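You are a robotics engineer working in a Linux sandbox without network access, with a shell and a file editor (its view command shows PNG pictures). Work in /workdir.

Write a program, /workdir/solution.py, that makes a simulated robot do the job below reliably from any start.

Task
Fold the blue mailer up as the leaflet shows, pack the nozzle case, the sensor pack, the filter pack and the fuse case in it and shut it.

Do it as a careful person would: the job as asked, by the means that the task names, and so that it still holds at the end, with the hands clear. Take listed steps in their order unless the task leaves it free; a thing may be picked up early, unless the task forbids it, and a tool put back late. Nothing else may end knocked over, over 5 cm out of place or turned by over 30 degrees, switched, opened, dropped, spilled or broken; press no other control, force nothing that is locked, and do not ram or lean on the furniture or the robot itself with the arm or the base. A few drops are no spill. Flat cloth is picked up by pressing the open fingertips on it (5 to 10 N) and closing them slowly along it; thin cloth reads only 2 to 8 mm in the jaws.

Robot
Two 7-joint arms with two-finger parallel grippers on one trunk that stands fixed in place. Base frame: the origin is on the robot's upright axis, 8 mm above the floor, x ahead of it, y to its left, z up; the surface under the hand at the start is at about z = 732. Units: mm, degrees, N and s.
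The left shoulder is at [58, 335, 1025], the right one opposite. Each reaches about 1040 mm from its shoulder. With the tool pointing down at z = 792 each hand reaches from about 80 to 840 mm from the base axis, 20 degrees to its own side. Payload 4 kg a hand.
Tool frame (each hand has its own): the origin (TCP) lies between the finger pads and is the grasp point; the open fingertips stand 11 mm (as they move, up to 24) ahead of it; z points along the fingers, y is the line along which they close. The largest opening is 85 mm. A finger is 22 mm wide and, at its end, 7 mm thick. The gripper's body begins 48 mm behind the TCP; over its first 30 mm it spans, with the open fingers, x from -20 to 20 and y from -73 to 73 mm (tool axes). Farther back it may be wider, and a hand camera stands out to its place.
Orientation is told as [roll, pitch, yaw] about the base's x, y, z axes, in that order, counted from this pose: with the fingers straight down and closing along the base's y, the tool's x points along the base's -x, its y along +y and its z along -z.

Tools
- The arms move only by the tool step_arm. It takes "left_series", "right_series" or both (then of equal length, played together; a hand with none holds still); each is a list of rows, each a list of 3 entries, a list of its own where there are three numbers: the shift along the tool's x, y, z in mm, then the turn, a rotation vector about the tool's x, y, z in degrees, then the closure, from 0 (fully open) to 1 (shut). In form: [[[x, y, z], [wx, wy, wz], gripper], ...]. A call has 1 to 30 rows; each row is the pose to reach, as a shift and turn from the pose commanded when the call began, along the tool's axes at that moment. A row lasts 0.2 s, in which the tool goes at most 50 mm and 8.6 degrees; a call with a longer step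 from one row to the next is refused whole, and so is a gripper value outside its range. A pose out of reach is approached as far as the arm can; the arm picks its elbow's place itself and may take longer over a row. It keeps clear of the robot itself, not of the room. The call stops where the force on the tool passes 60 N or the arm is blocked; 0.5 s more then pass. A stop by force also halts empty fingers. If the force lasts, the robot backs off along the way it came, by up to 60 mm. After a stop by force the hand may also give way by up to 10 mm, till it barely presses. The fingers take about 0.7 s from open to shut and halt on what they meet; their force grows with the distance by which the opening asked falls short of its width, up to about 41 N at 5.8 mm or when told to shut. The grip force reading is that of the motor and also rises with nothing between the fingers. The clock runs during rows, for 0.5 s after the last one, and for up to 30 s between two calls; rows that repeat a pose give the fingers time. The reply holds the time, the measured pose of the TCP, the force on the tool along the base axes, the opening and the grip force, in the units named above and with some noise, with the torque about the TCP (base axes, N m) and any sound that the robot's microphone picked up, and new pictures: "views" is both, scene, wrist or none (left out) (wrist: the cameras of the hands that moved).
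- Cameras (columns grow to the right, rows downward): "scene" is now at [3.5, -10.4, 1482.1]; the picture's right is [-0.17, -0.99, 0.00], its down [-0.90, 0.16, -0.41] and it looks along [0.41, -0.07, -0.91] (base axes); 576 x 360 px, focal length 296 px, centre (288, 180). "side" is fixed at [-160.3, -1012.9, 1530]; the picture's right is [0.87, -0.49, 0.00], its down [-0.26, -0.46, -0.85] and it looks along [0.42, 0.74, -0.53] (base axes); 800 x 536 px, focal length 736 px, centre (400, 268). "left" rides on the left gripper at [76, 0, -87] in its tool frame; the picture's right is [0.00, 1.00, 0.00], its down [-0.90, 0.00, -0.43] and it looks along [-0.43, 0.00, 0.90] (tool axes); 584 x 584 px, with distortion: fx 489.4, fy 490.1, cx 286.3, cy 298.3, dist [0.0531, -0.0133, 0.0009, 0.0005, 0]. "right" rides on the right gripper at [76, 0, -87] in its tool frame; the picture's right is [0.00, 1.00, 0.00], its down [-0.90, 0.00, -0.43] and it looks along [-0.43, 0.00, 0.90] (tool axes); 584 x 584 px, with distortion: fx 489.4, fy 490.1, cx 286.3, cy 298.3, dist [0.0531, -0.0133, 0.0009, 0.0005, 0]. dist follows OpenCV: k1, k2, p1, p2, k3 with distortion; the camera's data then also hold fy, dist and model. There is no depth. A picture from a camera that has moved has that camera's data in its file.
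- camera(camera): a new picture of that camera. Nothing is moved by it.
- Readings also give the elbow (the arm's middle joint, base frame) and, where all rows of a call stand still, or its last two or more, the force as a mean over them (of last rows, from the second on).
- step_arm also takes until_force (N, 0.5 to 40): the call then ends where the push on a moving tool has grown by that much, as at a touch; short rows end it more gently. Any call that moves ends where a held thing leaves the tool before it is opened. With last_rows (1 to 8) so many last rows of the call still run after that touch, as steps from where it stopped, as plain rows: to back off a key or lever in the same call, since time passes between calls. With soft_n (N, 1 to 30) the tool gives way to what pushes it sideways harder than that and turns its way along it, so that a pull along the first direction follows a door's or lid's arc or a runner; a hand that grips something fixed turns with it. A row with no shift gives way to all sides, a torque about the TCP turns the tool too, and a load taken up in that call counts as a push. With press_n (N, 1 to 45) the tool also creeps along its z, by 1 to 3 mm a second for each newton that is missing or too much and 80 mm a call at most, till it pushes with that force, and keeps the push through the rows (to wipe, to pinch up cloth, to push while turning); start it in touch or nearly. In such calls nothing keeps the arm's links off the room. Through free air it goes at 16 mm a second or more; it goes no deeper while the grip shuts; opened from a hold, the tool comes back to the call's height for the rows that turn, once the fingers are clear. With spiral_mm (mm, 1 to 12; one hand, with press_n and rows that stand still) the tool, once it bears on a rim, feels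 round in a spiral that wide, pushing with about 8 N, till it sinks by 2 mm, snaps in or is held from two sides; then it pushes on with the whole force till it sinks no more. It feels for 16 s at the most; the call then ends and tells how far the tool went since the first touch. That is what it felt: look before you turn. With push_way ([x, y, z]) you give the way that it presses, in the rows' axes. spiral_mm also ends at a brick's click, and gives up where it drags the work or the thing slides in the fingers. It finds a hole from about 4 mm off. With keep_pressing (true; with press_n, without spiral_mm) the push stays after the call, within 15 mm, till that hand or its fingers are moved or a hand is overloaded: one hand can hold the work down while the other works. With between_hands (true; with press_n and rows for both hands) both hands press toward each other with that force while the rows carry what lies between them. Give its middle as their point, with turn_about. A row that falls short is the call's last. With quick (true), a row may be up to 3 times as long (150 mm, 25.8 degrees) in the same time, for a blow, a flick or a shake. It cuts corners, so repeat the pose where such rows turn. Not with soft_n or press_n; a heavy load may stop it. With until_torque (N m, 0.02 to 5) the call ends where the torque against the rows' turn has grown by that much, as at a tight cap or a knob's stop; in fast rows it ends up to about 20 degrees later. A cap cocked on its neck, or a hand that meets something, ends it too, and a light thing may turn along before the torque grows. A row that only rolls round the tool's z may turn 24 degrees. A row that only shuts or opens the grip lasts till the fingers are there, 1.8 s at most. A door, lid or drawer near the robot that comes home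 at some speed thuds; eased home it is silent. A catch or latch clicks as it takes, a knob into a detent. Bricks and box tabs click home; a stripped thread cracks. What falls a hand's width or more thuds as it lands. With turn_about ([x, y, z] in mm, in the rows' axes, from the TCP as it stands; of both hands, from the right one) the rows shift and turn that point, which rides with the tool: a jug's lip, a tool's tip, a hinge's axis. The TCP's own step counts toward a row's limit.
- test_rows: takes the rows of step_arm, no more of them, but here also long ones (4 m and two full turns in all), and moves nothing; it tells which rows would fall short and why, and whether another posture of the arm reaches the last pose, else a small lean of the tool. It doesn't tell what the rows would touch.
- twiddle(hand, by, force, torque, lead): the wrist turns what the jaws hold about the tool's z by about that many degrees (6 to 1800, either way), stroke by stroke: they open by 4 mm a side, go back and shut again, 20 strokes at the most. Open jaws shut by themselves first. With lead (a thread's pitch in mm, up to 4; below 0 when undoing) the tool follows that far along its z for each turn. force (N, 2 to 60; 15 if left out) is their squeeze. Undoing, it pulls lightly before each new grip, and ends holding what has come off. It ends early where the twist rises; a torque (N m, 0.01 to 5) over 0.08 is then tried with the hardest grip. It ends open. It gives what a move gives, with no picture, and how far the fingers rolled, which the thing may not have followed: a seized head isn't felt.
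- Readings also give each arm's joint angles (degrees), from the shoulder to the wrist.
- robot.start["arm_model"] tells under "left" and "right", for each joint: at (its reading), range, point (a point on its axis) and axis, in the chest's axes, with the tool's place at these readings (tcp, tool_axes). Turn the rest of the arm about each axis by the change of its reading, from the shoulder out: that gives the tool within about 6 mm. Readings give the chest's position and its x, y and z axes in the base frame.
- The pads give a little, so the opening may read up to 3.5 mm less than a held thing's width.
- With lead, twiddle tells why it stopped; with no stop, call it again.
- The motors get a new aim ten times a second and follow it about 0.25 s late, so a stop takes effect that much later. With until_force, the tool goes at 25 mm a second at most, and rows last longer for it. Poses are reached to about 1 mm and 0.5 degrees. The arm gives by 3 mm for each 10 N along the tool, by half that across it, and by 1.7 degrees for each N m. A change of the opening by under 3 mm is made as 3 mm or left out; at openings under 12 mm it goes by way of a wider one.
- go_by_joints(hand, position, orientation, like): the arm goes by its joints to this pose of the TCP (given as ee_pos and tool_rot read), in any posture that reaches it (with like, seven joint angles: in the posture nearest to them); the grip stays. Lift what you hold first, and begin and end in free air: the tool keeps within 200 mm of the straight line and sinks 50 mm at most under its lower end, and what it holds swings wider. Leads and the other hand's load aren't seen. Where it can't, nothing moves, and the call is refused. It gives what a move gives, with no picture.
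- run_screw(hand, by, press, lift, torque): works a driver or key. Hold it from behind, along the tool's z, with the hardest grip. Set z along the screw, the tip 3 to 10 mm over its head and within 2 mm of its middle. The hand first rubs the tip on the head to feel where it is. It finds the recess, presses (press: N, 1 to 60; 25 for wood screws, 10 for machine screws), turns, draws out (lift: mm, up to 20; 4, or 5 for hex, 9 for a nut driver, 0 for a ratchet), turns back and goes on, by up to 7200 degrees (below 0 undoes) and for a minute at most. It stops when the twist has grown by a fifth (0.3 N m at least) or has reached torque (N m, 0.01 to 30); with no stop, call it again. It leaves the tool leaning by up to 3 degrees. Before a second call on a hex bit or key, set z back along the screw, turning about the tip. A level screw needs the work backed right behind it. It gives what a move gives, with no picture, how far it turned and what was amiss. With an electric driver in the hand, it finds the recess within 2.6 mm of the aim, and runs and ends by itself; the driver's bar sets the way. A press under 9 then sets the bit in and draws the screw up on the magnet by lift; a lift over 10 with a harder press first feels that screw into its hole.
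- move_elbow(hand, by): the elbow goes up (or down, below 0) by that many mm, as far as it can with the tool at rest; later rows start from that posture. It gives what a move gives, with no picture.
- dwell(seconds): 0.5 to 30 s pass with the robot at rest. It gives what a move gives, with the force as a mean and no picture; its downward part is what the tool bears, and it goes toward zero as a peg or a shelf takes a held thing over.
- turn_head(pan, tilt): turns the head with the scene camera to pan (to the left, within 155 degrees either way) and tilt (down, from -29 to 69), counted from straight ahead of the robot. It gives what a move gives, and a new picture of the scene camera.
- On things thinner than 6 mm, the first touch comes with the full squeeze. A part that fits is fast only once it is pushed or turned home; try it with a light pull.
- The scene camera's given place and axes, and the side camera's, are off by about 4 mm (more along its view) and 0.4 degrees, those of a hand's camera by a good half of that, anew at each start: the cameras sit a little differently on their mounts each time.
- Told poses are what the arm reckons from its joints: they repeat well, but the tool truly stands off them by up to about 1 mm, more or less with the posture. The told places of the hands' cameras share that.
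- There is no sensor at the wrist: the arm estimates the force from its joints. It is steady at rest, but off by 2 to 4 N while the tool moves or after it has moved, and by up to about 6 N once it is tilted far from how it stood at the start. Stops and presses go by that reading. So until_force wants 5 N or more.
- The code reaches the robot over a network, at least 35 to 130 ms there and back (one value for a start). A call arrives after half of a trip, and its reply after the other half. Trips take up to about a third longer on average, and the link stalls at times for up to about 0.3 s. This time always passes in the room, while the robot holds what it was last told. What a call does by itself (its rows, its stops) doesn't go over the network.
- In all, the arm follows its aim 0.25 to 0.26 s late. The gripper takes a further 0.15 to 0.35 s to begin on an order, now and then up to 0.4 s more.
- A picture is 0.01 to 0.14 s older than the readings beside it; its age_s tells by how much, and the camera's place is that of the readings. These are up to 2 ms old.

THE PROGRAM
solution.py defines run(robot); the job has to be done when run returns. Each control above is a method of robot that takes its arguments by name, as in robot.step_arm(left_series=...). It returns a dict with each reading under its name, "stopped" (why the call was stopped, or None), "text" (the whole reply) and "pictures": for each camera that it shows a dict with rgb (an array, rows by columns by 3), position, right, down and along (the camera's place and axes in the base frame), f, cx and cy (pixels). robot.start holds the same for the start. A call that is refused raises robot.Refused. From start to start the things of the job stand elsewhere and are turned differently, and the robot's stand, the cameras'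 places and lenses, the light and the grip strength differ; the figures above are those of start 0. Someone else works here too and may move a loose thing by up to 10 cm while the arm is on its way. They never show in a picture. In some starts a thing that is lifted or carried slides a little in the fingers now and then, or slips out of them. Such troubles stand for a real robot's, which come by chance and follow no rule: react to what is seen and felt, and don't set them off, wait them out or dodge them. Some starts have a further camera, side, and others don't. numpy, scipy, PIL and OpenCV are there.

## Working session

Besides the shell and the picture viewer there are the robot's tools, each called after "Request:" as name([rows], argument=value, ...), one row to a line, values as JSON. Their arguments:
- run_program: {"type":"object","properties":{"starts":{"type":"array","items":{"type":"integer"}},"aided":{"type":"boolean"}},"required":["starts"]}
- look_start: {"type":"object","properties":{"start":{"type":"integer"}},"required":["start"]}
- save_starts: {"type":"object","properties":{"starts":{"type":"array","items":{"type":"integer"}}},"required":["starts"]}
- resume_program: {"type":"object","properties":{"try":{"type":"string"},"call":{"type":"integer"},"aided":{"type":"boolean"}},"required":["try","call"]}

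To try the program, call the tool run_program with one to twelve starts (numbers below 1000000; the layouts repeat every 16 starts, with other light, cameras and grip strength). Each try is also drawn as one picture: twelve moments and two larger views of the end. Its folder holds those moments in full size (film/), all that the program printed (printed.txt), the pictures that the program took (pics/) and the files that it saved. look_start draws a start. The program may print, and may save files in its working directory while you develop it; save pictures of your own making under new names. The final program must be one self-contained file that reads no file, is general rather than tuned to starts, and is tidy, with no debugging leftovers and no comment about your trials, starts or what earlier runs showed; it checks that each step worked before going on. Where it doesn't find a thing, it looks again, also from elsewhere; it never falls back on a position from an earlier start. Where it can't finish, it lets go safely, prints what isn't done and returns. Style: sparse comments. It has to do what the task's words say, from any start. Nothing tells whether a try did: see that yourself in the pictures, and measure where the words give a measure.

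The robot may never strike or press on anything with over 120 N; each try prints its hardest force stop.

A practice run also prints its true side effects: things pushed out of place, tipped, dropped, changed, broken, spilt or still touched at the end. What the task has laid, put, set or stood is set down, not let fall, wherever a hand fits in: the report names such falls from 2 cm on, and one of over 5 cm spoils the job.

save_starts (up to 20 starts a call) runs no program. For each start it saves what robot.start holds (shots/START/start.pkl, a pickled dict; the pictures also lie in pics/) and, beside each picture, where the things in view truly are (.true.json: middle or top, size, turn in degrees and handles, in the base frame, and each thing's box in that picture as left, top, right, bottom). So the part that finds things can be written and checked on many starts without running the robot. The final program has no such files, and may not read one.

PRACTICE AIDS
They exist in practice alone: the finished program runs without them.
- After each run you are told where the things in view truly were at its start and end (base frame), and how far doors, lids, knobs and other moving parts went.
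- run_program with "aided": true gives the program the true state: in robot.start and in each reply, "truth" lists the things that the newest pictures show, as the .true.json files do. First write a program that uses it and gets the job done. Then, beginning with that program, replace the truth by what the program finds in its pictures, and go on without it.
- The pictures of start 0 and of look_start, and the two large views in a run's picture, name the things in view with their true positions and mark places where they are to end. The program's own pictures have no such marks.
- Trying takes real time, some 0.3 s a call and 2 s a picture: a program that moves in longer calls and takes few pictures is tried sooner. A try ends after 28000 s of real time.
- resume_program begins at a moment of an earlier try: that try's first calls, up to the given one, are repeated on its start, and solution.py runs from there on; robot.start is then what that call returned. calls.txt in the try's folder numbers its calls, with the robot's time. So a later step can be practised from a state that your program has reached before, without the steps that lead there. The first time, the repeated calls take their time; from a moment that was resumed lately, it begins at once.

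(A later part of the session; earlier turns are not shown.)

```bash
cd /workdir && ls && diff keep/c14/p4_job.py p4_job.py; cat p5_sides.py
```

```text
SPOIL
__pycache__
b.sh
c1.py
c2.py
cfg.json
cl2.py
cl3.py
clash.py
dbg.py
dev.py
drops.json
ds.py
e1.py
e10.py
e2.py
e3.py
e4.py
e5.py
e6.py
e7.py
e8.py
e9.py
ed.py
ev_lab.py
ev_scene.py
fold.py
keep
l2.sh
l3.sh
l4.sh
l5.sh
l6.sh
l7.sh
lg.sh
lib.py
lint.py
mk.sh
model.py
mont.py
o16.py
off.py
p1_arms.py
p2_model.py
p3_vision.py
p4_job.py
p5_sides.py
p6_lid.py
p7_packing.py
p9_run.py
pics
probe.py
r.py
r_lid.py
r_roll.py
runs
shots
sm.sh
solution.py
start0
t.py
t1.py
t2.py
t3.py
t5.py
t6.py
t7.py
tm.py
tm2.py
tm3.py
tm4.py
tr.py
tv.py
v
vis.py
71c71
<     def look_again(self):
---
>     def look_again(self, *searches):
73c73
<         self.look()
---
>         self.look(*searches)


def across_side(side, pad, lean, w, forward=10):
    """Jaws astride a side wall; pad is the inner fingertip's distance from the middle and its height."""
    R = turn(Y, side * lean) @ grip_axes(90, 0, -forward)
    tip = vec(side * pad[0], 0, pad[1] + 11 * sind(forward))
    return Pose(tip + vec(side * cosd(lean), 0, -sind(lean)) * w / 2, R, w)


def rolling(side, angle, radius, outer_pad, lean=0, rise=0):
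    """The inner finger on a side's inner wall, which points along angle (270 is straight down)."""
    hinge = vec(np.interp(angle, [165, 270], [96, 91.4]), np.interp(angle, [165, 270], [60, 59]) + rise)
    pad = hinge + radius * vec(cosd(angle), sind(angle)) + 1.3 * vec(sind(angle), -cosd(angle))
    return across_side(side, pad, lean, (outer_pad - pad[0]) / cosd(lean))


class Sides(Walls):
    """Turns the ears in and rolls the side walls over them."""

    def fold_ear(self, hand, wall):
        side, back = SIDE[hand], wall == 'back'
        end = 1 if back else -1
        crease = Crease([95 * side, end * (56.5 + 16 * cosd(self.state[wall])), 14], X * side, -Y * end)

        def push(angle):
            R = grip_axes(90 - 90 * side, side * back * np.interp(angle, [60, 120], [45, 0]),
                          np.interp(angle, [20, 80, 140, 165], [0, -15, -15, -22] if back else [0, 0, 0, 8]))
            return Pose(crease.point + 40 * crease.along(angle) + 13.8 * crease.behind(angle), R, 0)

        first = min(self.state[f'{hand} {wall} ear'], 45) - 25
        beside = push(first).moved(45 * side * X)
        self.move(hand, [beside.raised(100), beside, push(first)])
        self.move(hand, [push(a) for a in range(-75, 166, 15) if a > first], 150)
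        self.wait(3)
        self.move(hand, [push(a) for a in range(150, 69, -15)]
                  + [push(60).moved(20 * side * X), push(60).moved(vec(50 * side, 0, 100))], 150)
        self.state[f'{hand} {wall} ear'] = 92

    def fold_ears(self, hand):
        side = SIDE[hand]
        self.hold(OTHER[hand], Pose([-25 * side, -5, 7.5], grip_axes(90 + 90 * side, -25 * side), 0))
        for wall in ('back', 'front'):
            self.fold_ear(hand, wall)
        self.move(OTHER[hand], [self.at(OTHER[hand]).raised(100)])

    def ears_are_in(self, hand):
        ears = [ear for ear in EARS if hand in ear]
        self.inspect(*({ear: range(-54, 61, 6)} for ear in ears))
        for ear in ears:
            angle, plainness = ear_angle([self.views[camera] for camera in HANDS], self.state, ear)
            self.state[ear] = angle if plainness > 0.45 else min(self.state[ear], 60)
        return min(self.state[ear] for ear in ears) > 85

    def hold_ears(self, hand):
        """Pinches both ears of one end and draws them down, just so far that the long walls stand upright."""
        down = Pose([95 * SIDE[hand], 0, CARD], grip_axes(-90), 0)
        pinch = down.raised(max(0.9 * (88.5 - (self.state['front'] + self.state['back']) / 2), 1))
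        self.approach(hand, pinch.opened(40).raised(100))
        self.move(hand, [pinch.opened(40).raised(12), pinch.opened(20).raised(4)]
                  + [pinch.opened(12)] * 2 + [pinch] * 4)
        self.move(hand, [down.raised(-14)], 30)
        self.state.update(front=88, back=88)
        self.look_again()
        if not self.holds(hand):
            raise Setback('the fingers have missed the ears')

    def hold_side(self, hand):
        down = Pose([95 * SIDE[hand], 0, CARD], grip_axes(-90), 0)
        self.approach(hand, down.opened(30).raised(100))
        self.move(hand, [down.opened(30).raised(12), down.opened(20).raised(3)] + [down.raised(1)] * 4)
        self.move(hand, [down.raised(-12)], 30)
        self.look_again()

    def let_go(self, hand):
        free = self.frame.get(self.measured(hand, 0)).opened(30)
        self.move(hand, [free] * 5 + [free.raised(90)], 100)

    def end_is_up(self, hand):
        inner = dict(zip(PANELS, panel_corners(self.state)))[hand + ' inner']
        return inner[:, 2].max() > self.state['z'] + 10

    def pry_side(self, hand, foot):
        """Lifts the side's far end by friction, which breaks in its top crease. Tells the table's height there."""
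        def end(x, z, slope=90):
            return foot.finger(x * foot.out + z * Z, slope)

        way = ([(217.5, -1.5), (213.5, -1.5)] + [(210.5, z) for z in (-1.5, -1.5, -1, 0, 1, 2, 3.5, 6, 9, 14)]
               + [(209.5, 20), (207.5, 30), (203, 40), (196, 49), (186, 56, 88)] + [(174, 58, 85)] * 5)
        give = len(self.locked) * foot.out
        self.move(hand, [end(225, 70)])
        for _ in range(3):
            floor = self.feel(hand, end(225, 0))
            if not self.end_is_up(hand):
                self.move(hand, [end(*stop).moved(floor * Z - give) for stop in way], 70)
                self.move(hand, [end(200, 40)], 150)
                self.look_again({hand + ' top': range(0, 61, 6)})
                self.move(hand, [end(218, 15), end(224, 3)], 150)
            if self.end_is_up(hand):
                return floor
        raise Setback('the end of the side slips off the fingers')

    def lift_side(self, hand):
        """Gets a finger under the side, pushes it up and over, and sets the jaws astride it."""
        side = SIDE[hand]
        foot, top = Crease([98 * side, 0, 1.3], X * side), Crease([96 * side, 0, 59], X * side)

        def wedge(angle):
            stops = [1, 5, 12, 22, 35]
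            return foot.finger(foot.face(angle, np.interp(angle, stops, [116, 108, 94, 88, 86])),
                               np.interp(angle, stops, [85, 70, 52, 50, 45]))

        def over(angle):
            return top.finger(top.face(angle, np.interp(angle, [95, 165], [30, 34])),
                              np.interp(angle, [100, 165], [45, 90]))

        floor = self.pry_side(hand, foot)
        self.move(hand, [wedge(a).raised(floor + 1.5) for a in (1, 5, 12, 17, 22)], 100)
        self.move(hand, [wedge(a) for a in (28, 35, 42, 48)], 100)
        self.move(hand, [wedge(a) for a in (56, 64, 72, 80, 88)], 100)
        self.move(hand, [over(a) for a in range(95, 166, 10)], 100)
        self.move(hand, [across_side(side, (63, 67), 0, 0)], 100)
        self.move(hand, [rolling(side, 168, 35, 116)] * 2 + [rolling(side, 180, 41, 112, 8)], 50)

    def roll_side(self, hand):
        """Rolls the inner wall against the outer one and wipes it down in a light pinch."""
        side = SIDE[hand]
        self.move(hand, [rolling(side, 195, 42, 104, 8), rolling(side, 210, 44, 101, 4)], 50)
        self.move(hand, [rolling(side, *stop) for stop in ((225, 46, 102), (240, 48, 104, -5), (250, 49, 106, -9))], 25)
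        self.wait(2)
        pinch = rolling(side, 270, 49, 105.5, -9, 3.5)
        self.move(hand, [rolling(side, 258, 49, 105.5, -9, 2)] * 3 + [pinch.opened(12.5)] * 5, 25)
        for w, depth in ((12.5, 10), (9.4, 17)):
            if not self.clicks:
                self.move(hand, [self.at(hand).opened(w)] * 3 + [pinch.opened(w).raised(-depth)], 15)
        free = pinch.opened(30).raised(-6)
        self.move(hand, [free] * 5 + [free.raised(66)], 100)
        self.seat_tabs(hand)
        self.let_go(OTHER[hand])

    def cap_side(self, hand):
        """For a side that has sprung back half rolled: one hand bears on its top, the other pushes its inner wall."""
        side, other = SIDE[hand], OTHER[hand]
        foot, top, inner = (Crease([x * side, 0, z], X * side) for x, z in ((98, 1.3), (96.5, 59), (90.5, 59)))
        up = [foot.finger(foot.face(angle, radius), 45)
              for angle, radius in ((25, 50), (45, 50), (65, 50), (90, 52), (90, 60))]
        cap = [top.finger(top.face(slope + 90, 12), slope).raised(-depth)
               for slope, depth in ((45, 0), (60, 2), (75, 6), (92, 11))]
        push = [Pose(inner.face(angle, radius) + 5.2 * inner.behind(angle), grip_axes(-90, -45 * side), 0)
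                for angle, radius in ((195, 42), (210, 44), (225, 46), (240, 46), (257, 46), (274, 46))]
        beside, inside = up[0].moved(40 * foot.out), push[0].moved(vec(-30 * side, 0, 45))
        self.move(hand, [beside.raised(90), beside])
        self.move(hand, up, 60)
        self.move(hand, cap, 30)
        self.let_go(other)
        self.move(other, [inside, push[0]])
        self.move(other, push[1:4], 50)
        self.move(hand, cap[2:0:-1], 30)
        self.move(other, push[4:], 25)
        self.move(hand, cap[2:], 30)
        for further in (5, 10):
            if not self.clicks:
                self.move(other, [push[-1].moved(further * foot.out)] * 2, 15)
        self.move(other, [push[3], push[0], inside.moved(vec(-60 * side, 0, 15))])
        self.move(hand, [cap[-1].raised(32)], 100)
        if self.clicks:
            self.seat_tabs(hand)

    def seat_tabs(self, hand):
        strip = across_side(SIDE[hand], (93, 61), 0, 0, 0)
        self.move(hand, [strip.raised(18)], 100)
        self.press({hand: strip}, 28)
        self.wait(2)
        self.move(hand, [strip.raised(60)])

    def fold_side(self, hand):
        other, self.clicks = OTHER[hand], 0
        if other in self.locked:
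            self.hold_side(other)
        else:
            self.hold_ears(other)
        if self.state[hand + ' outer'] > 18 and self.state[hand + ' top'] + self.state[hand + ' inner'] > 55:
            self.cap_side(hand)
        else:
            self.lift_side(hand)
            self.roll_side(hand)
        self.state.update({hand + ' outer': 90, hand + ' top': 90, hand + ' inner': 90, 'front': 90, 'back': 89})

    def side_is_locked(self, hand):
        outer, top, inner = (f'{hand} {part}' for part in ('outer', 'top', 'inner'))
        self.inspect({outer: range(0, 91, 15), top: range(0, 91, 30), inner: range(0, 91, 30)})
        if self.clicks and self.state[outer] > 84:
            self.state.update(dict.fromkeys((outer, top, inner, hand + ' front ear', hand + ' back ear'), 90))
            self.locked.add(hand)
            self.clicks = 0
        return hand in self.locked
```

```bash
cd /workdir && cat keep/c14/p5_sides.py; cat b.sh; cat dev.py; cat exp.py 2>/dev/null
```

```text
def across_side(side, pad, lean, w, forward=10):
    """Jaws astride a side wall; pad is the inner fingertip's distance from the middle and its height."""
    R = turn(Y, side * lean) @ grip_axes(90, 0, -forward)
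    tip = vec(side * pad[0], 0, pad[1] + 11 * sind(forward))
    return Pose(tip + vec(side * cosd(lean), 0, -sind(lean)) * w / 2, R, w)


def rolling(side, angle, radius, outer_pad, lean=0, rise=0):
    """The inner finger on a side's inner wall, which points along angle (270 is straight down)."""
    hinge = vec(np.interp(angle, [165, 270], [96, 91.4]), np.interp(angle, [165, 270], [60, 59]) + rise)
    pad = hinge + radius * vec(cosd(angle), sind(angle)) + 1.3 * vec(sind(angle), -cosd(angle))
    return across_side(side, pad, lean, (outer_pad - pad[0]) / cosd(lean))


class Sides(Walls):
    """Turns the ears in and rolls the side walls over them."""

    def fold_ear(self, hand, wall):
        side, back = SIDE[hand], wall == 'back'
        end = 1 if back else -1
        crease = Crease([95 * side, end * (56.5 + 16 * cosd(self.state[wall])), 14], X * side, -Y * end)

        def push(angle):
            R = grip_axes(90 - 90 * side, side * back * np.interp(angle, [60, 120], [45, 0]),
                          np.interp(angle, [20, 80, 140, 165], [0, -15, -15, -22] if back else [0, 0, 0, 8]))
            return Pose(crease.point + 40 * crease.along(angle) + 13.8 * crease.behind(angle), R, 0)

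        first = min(self.state[f'{hand} {wall} ear'], 45) - 25
        beside = push(first).moved(45 * side * X)
        self.move(hand, [beside.raised(100), beside, push(first)])
        self.move(hand, [push(a) for a in range(-75, 166, 15) if a > first], 150)
        self.wait(3)
        self.move(hand, [push(a) for a in range(150, 69, -15)]
                  + [push(60).moved(20 * side * X), push(60).moved(vec(50 * side, 0, 100))], 150)
        self.state[f'{hand} {wall} ear'] = 92

    def fold_ears(self, hand):
        side = SIDE[hand]
        self.hold(OTHER[hand], Pose([-25 * side, -5, 7.5], grip_axes(90 + 90 * side, -25 * side), 0))
        for wall in ('back', 'front'):
            self.fold_ear(hand, wall)
        self.move(OTHER[hand], [self.at(OTHER[hand]).raised(100)])

    def ears_are_in(self, hand):
        ears = [ear for ear in EARS if hand in ear]
        self.inspect(*({ear: range(-54, 61, 6)} for ear in ears))
        for ear in ears:
            angle, plainness = ear_angle([self.views[camera] for camera in HANDS], self.state, ear)
            self.state[ear] = angle if plainness > 0.45 else min(self.state[ear], 60)
        return min(self.state[ear] for ear in ears) > 85

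    def hold_ears(self, hand):
        """Pinches both ears of one end and draws them down, just so far that the long walls stand upright."""
        down = Pose([95 * SIDE[hand], 0, CARD], grip_axes(-90), 0)
        pinch = down.raised(max(0.9 * (88.5 - (self.state['front'] + self.state['back']) / 2), 1))
        self.approach(hand, pinch.opened(40).raised(100))
        self.move(hand, [pinch.opened(40).raised(12), pinch.opened(20).raised(4)]
                  + [pinch.opened(12)] * 2 + [pinch] * 4)
        self.move(hand, [down.raised(-14)], 30)
        self.state.update(front=88, back=88)
        self.look_again()
        if not self.holds(hand):
            raise Setback('the fingers have missed the ears')

    def hold_side(self, hand):
        down = Pose([95 * SIDE[hand], 0, CARD], grip_axes(-90), 0)
        self.approach(hand, down.opened(30).raised(100))
        self.move(hand, [down.opened(30).raised(12), down.opened(20).raised(3)] + [down.raised(1)] * 4)
        self.move(hand, [down.raised(-12)], 30)
        self.look_again()

    def lift_side(self, hand):
        """Lifts the side's far end, which also breaks in its top crease, then pushes it up and over."""
        side = SIDE[hand]
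        foot, top = Crease([98 * side, 0, 1.3], X * side), Crease([96 * side, 0, 59], X * side)

        def end(x, z, slope=90):
            return foot.finger(vec(x * side, 0, z), slope)

        def wedge(angle):
            stops = [1, 5, 12, 22, 35]
            return foot.finger(foot.face(angle, np.interp(angle, stops, [116, 108, 94, 88, 86])),
                               np.interp(angle, stops, [85, 70, 52, 50, 45]))

        def over(angle):
            return top.finger(top.face(angle, np.interp(angle, [95, 165], [30, 34])),
                              np.interp(angle, [100, 165], [45, 90]))

        self.move(hand, [end(225, 70)])
        floor = self.feel(hand, end(225, 0))
        way = ([(217.5, -1.5), (213.5, -1.5)] + [(210.5, z) for z in (-1.5, -1.5, -1, 0, 1, 2, 3.5, 6, 9, 14)]
               + [(209.5, 20), (207.5, 30), (203, 40), (196, 49), (186, 56, 88)] + [(174, 58, 85)] * 5)
        give = len(self.locked) * foot.out
        self.move(hand, [end(*stop).moved(floor * Z - give) for stop in way], 70)
        self.move(hand, [end(200, 40), end(218, 15), end(224, 3)], 150)
        self.move(hand, [wedge(a).raised(floor + 1.5) for a in (1, 5, 12, 17, 22)], 100)
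        self.move(hand, [wedge(a) for a in (28, 35, 42, 48)], 100)
        self.move(hand, [wedge(a) for a in (56, 64, 72, 80, 88)], 100)
        self.move(hand, [over(a) for a in range(95, 166, 10)], 100)
        self.move(hand, [across_side(side, (63, 67), 0, 0)], 100)
        self.move(hand, [rolling(side, 168, 35, 116)] * 2 + [rolling(side, 180, 41, 112, 8)], 50)

    def gather_side(self, hand):
        """Presses the top crease of a side that has sprung back half rolled up, and gets the jaws astride it."""
        side = SIDE[hand]
        foot, top = Crease([98 * side, 0, 1.3], X * side), Crease([96.5 * side, 0, 59], X * side)

        def astride(angle):
            lean, w = np.interp(angle, [45, 80], [35, 8]), np.interp(angle, [45, 80], [40, 55])
            pad = foot.face(angle, 50) - w * foot.along(-lean)
            return across_side(side, (pad[0] * side, pad[2]), lean, w)

        up = [foot.finger(foot.face(angle, radius), 45)
              for angle, radius in ((25, 50), (45, 50), (65, 50), (90, 52), (90, 60))]
        over = [top.finger(top.face(slope + 90, 12), slope).raised(-depth)
                for slope, depth in ((45, 0), (60, 2), (75, 6), (100, 11))]
        beside = up[0].moved(40 * foot.out)
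        self.move(hand, [beside.raised(90), beside])
        self.move(hand, up, 60)
        self.move(hand, over, 30)
        self.wait(3)
        self.move(hand, over[::-1] + up[:0:-1], 100)
        self.move(hand, [astride(35).moved(vec(20 * side, 0, 70))] * 2 + [astride(35)])
        self.move(hand, [astride(angle) for angle in range(44, 81, 9)], 60)

    def roll_side(self, hand):
        """Rolls the inner wall against the outer one, wipes it down in a light pinch and seats the tabs."""
        side, self.clicks = SIDE[hand], 0
        self.move(hand, [rolling(side, 195, 42, 104, 8), rolling(side, 210, 44, 101, 4)], 50)
        self.move(hand, [rolling(side, *stop) for stop in ((225, 46, 102), (240, 48, 104, -5), (250, 49, 106, -9))], 25)
        self.wait(2)
        pinch = rolling(side, 270, 49, 105.5, -9, 3.5)
        self.move(hand, [rolling(side, 258, 49, 105.5, -9, 2)] * 3 + [pinch.opened(12.5)] * 5, 25)
        for w, depth in ((12.5, 10), (9.4, 17)):
            if not self.clicks:
                self.move(hand, [self.at(hand).opened(w)] * 3 + [pinch.opened(w).raised(-depth)], 15)
        free, strip = pinch.opened(30).raised(-6), across_side(side, (93, 61), 0, 0, 0)
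        self.move(hand, [free] * 5 + [free.raised(66), strip.raised(18)], 100)
        self.press({hand: strip}, 28)
        self.wait(2)
        self.move(hand, [strip.raised(60)])

    def fold_side(self, hand):
        other = OTHER[hand]
        if other in self.locked:
            self.hold_side(other)
        else:
            self.hold_ears(other)
        if self.state[hand + ' outer'] > 30 and self.state[hand + ' top'] + self.state[hand + ' inner'] > 75:
            self.gather_side(hand)
        else:
            self.lift_side(hand)
        self.roll_side(hand)
        self.state.update({hand + ' outer': 90, hand + ' top': 90, hand + ' inner': 90, 'front': 90, 'back': 89})
        free = self.frame.get(self.measured(other, 0)).opened(30)
        self.move(other, [free] * 5 + [free.raised(90)], 100)

    def side_is_locked(self, hand):
        outer, top, inner = (f'{hand} {part}' for part in ('outer', 'top', 'inner'))
        self.inspect({outer: range(0, 91, 15), top: range(0, 91, 30), inner: range(0, 91, 30)})
        if self.clicks and self.state[outer] > 84:
            self.state.update(dict.fromkeys((outer, top, inner, hand + ' front ear', hand + ' back ear'), 90))
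            self.locked.add(hand)
            self.clicks = 0
        return hand in self.locked
#!/bin/bash
# usage: b.sh [stop] [resume checkpoint]
cd /workdir; echo "{\"stop\": ${1:-99}, \"resume\": \"$2\", \"shift\": ${3:-0}}" > cfg.json
cat p[1-9]*.py dev.py > solution.py; python3 -m py_compile solution.py


# ---- dev
import pickle, os, json, sys, time
CFG=json.load(open('/workdir/cfg.json'))
NAMES={'front wall':'front','back wall':'back','lid':'lid','tuck flap':'flap'}
for _h in HANDS: NAMES.update({_h+' outer wall':_h+' outer',_h+' wall top':_h+' top',_h+' inner wall':_h+' inner',_h+' front ear':_h+' front ear',_h+' back ear':_h+' back ear',_h+' lid wing':_h+' wing'})
def short(n): return ''.join(w[0].upper() if w in HANDS else w[0] for w in n.split()) if ' ' in n else n
class Spy:
    def __init__(s,robot,n): s.r,s.n,s.start,s.Refused,s.T,s.fresh=robot,n,robot.start,robot.Refused,{},{}; s.eat(robot.start)
    def eat(s,o):
        s.fresh={t['name'].replace('blue mailer ',''):t for t in o.get('truth') or []}
        for n in ('blue mailer',*PACKS):
            if n in s.fresh and n in s.T and np.linalg.norm(vec(*s.fresh[n]['centre'])-s.T[n]['centre'])>12: log('    ~~',s.n,n,I(s.T[n]['centre']),'->',I(s.fresh[n]['centre']),'tilt',s.fresh[n]['tilt'])
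        s.T.update(s.fresh)
    def __getattr__(s,k):
        def f(**kw):
            o=getattr(s.r,k)(**kw); s.n+=1; s.eat(o)
            if k!='camera':
                for l in o['text'].split('\n'):
                    if not (l.startswith(('left_','right_','clock','chest','head pan','camera','picture')) or 'joints allow' in l or 'stops so far' in l or 'hardest press' in l or not l.strip()): log('    >>',s.n,l[:230])
            return o
        return f
LOG=open('log.txt','w')
def log(*a): print(*a,file=LOG,flush=True)
def I(v,d=0): return ','.join('%.*f'%(d,x) for x in v)
class Dev(Job):
    def angs(s): return ' '.join('%s=%.0f'%(short(NAMES[n]),v['now']) for n,v in sorted(s.robot.fresh.items()) if 'now' in v and abs(v['now'])>.6)
    def caller(s):
        f=sys._getframe(2); o=[]
        while f and f.f_code.co_name not in('attempt','run','<lambda>'):
            if f.f_code.co_name not in('move','go'): o.append("%s:%d"%(f.f_code.co_name,f.f_lineno-f.f_code.co_firstlineno))
            f=f.f_back
        return o[0]
    def note(s,hands,tag):
        o='%d t%.0f %s'%(s.robot.n,s.last['clock'],tag); F=s.frame
        for h in hands: m=s.measured(h); o+=' |%s %s w%.1f F%s'%(h[0],I(F.local(m.tip),1),m.w,I(F.R.T@s.last[h+'_wrist_force']))
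        m=s.robot.fresh.get('blue mailer')
        if m: o+=' M%s y%.0f%s'%(I(F.local(vec(*m['centre']))[:2]),wrapped(m['yaw']-F.yaw),' TILT%d'%m['tilt'] if m['tilt'] else '')
        log(o,s.angs())
        for h in hands:
            if np.hypot(*s.last[h+'_elbow'][:2])<230: log('    >> ELBOW',s.robot.n,h,I(s.last[h+'_elbow']))
    def go(s,ways,speed=200):
        try: super().go(ways,speed)
        finally: s.note(ways,s.caller())
    def wait(s,t): super().wait(t); s.note(HANDS,'wait'); log('  joints',*[I(s.last[h+'_joint angles'])+' e'+I(s.last[h+'_elbow']) for h in HANDS])
    def go_home(s,h): j=I(s.last[h+'_joint angles']); super().go_home(h); log('  HOME',h,j,'->',I(s.last[h+'_joint angles']))
    def stand_by(s): super().stand_by(); log('  joints',*[I(s.last[h+'_joint angles']) for h in HANDS])
    def look(s,*a,**k):
        before=dict(s.state); t0=time.process_time()
        try: return super().look(*a,**k)
        finally:
            T=s.robot.T; m=T.get('blue mailer'); F=s.frame
            log('  LOOK',s.robot.n,I(F.origin,1),'%.1f'%F.yaw,'err %s %.1f'%(I(F.local(vec(*m['centre']))-Z*1.4,1),wrapped(m['yaw']-F.yaw)) if m else '','mis',I([misfit(v,s.state) for v in s.views.values()],3),
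                ' '.join('%s=%.0f/%.0f'%(short(k),s.state[k],T.get(n,{}).get('now',np.nan)) for n,k in NAMES.items() if abs(s.state[k])>1 or abs(T.get(n,{}).get('now',0))>1),'%.1fs'%(time.process_time()-t0))
            os.makedirs('looks',exist_ok=True); pickle.dump((before,s.state,s.casts,T),open('looks/%03d.pkl'%s.robot.n,'wb'))
    def packs_in(s,view,wanted=()):
        r=super().packs_in(view,wanted); T=s.robot.T
        if wanted or len(r)<4-len(s.packed): log('  SEE',s.robot.n,view.camera[0],*['%s %s e%s'%(n[:3],I(p.origin[:2]),I(p.origin[:2]-T[n]['centre'][:2]) if n in T else '') for n,p in r.items()],*['MISSED '+n for n in wanted if n not in r])
        return r
    def under_wing(s,hand,name):
        r=super().under_wing(hand,name); e=max(SIDE[hand]*s.footprint(name)[:,0]); T=s.robot.T; m=T['blue mailer']; F=Frame(m['centre'],m['yaw'])
        if e>55: log('  WING',hand,name,'%.1f true %.1f wing %.0f'%(e,max(SIDE[hand]*F.local(p)[0] for p in Pack(T[name]['centre'],T[name]['yaw'],T[name]['size']).corners()),s.state[hand+' wing']),r)
        return r
    def roll_side(s,hand):
        if not os.path.exists('/workdir/SPOIL'): return super().roll_side(hand)
        side=SIDE[hand]; mode=int(s.robot.start['left_ee_pos'][0]*10+(side>0))%3; log('SPOIL',hand,mode)
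        if mode>0: s.move(hand, [rolling(side, 195, 42, 104, 8), rolling(side, 210, 44, 101, 4)], 50)
        if mode>1: s.move(hand, [rolling(side, *stop) for stop in ((225, 46, 102), (240, 48, 104, -5), (250, 49, 106, -9),(258, 49, 105.5, -9, 2))], 25)
        p=s.at(hand); s.move(hand,[p.opened(60)]*3+[p.opened(60).raised(90)],100); s.let_go(OTHER[hand])
    def slide(s,hand,name):
        r=super().slide(hand,name); m=s.measured(hand); t=s.robot.T.get(name)
        log('  SLIDE %.1f'%r,*([I((vec(*t['centre'])-m.tip)@m.R,1),'tilt',t['tilt']] if t else [])); return r
def run(robot):
    global print
    import builtins
    def print(*a,**k):
        builtins.print(*a,**k)
        if not k: log('!!',*a)
    saved=pickle.load(open('/workdir/'+CFG['resume'],'rb')) if robot.start['clock']>1 else None
    job=Dev(Spy(robot,saved['n'] if saved else 0))
    def enc(v):
        if isinstance(v,Pack): return ('Pack',v.origin,v.yaw,v.size)
        if isinstance(v,Frame): return ('Frame',v.origin,v.yaw)
        if isinstance(v,Pose): return ('Pose',v.tip,v.R,v.w)
        return {k:enc(x) for k,x in v.items()} if isinstance(v,dict) else v
    def dec(v):
        if isinstance(v,tuple) and v and isinstance(v[0],str) and v[0] in('Frame','Pose','Pack'): return globals()[v[0]](*v[1:])
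        return {k:dec(x) for k,x in v.items()} if isinstance(v,dict) else v
    if saved: job.__dict__.update(dec(saved['job'])); job.robot.T={**saved['T'],**job.robot.T}
    def save(i): log('== SAVED %d call %d'%(i,job.robot.n)); pickle.dump(dict(i=i,n=job.robot.n,T=job.robot.T,job=enc({k:v for k,v in job.__dict__.items() if k not in('robot','last','views') and not callable(v)})),open('cp%d.pkl'%i,'wb'))
    if os.path.exists('/workdir/exp.py'): exec(open('/workdir/exp.py').read(),{**globals(),'job':job,'s':job,'save':save}); return
    done=[]
    for i,(what,step,check) in enumerate(job.steps()):
        if saved and i<saved['i']+CFG.get('shift',0): continue
        if i>0:
            Arms.wait(job,.5); log('== CHECKPOINT %d call %d: %s'%(i,job.robot.n,what))
            pickle.dump(dict(i=i,n=job.robot.n,T=job.robot.T,job=enc({k:v for k,v in job.__dict__.items() if k not in('robot','last','views')})),open('cp%d.pkl'%i,'wb'))
        if i>=CFG.get('stop',99): break
        n=[0]
        def counted(): n[0]+=1; return step()
        ok=job.attempt(counted,check); done.append('%d:%d@%d'%(i,n[0],job.robot.n+1))
        if not ok: print('FAILED',what); break
    else:
        Arms.wait(job,.5); pickle.dump(dict(i=i+1,n=job.robot.n,T=job.robot.T,job=enc({k:v for k,v in job.__dict__.items() if k not in('robot','last','views')})),open('cp%d.pkl'%(i+1),'wb'))
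    print('tries',*done)
```

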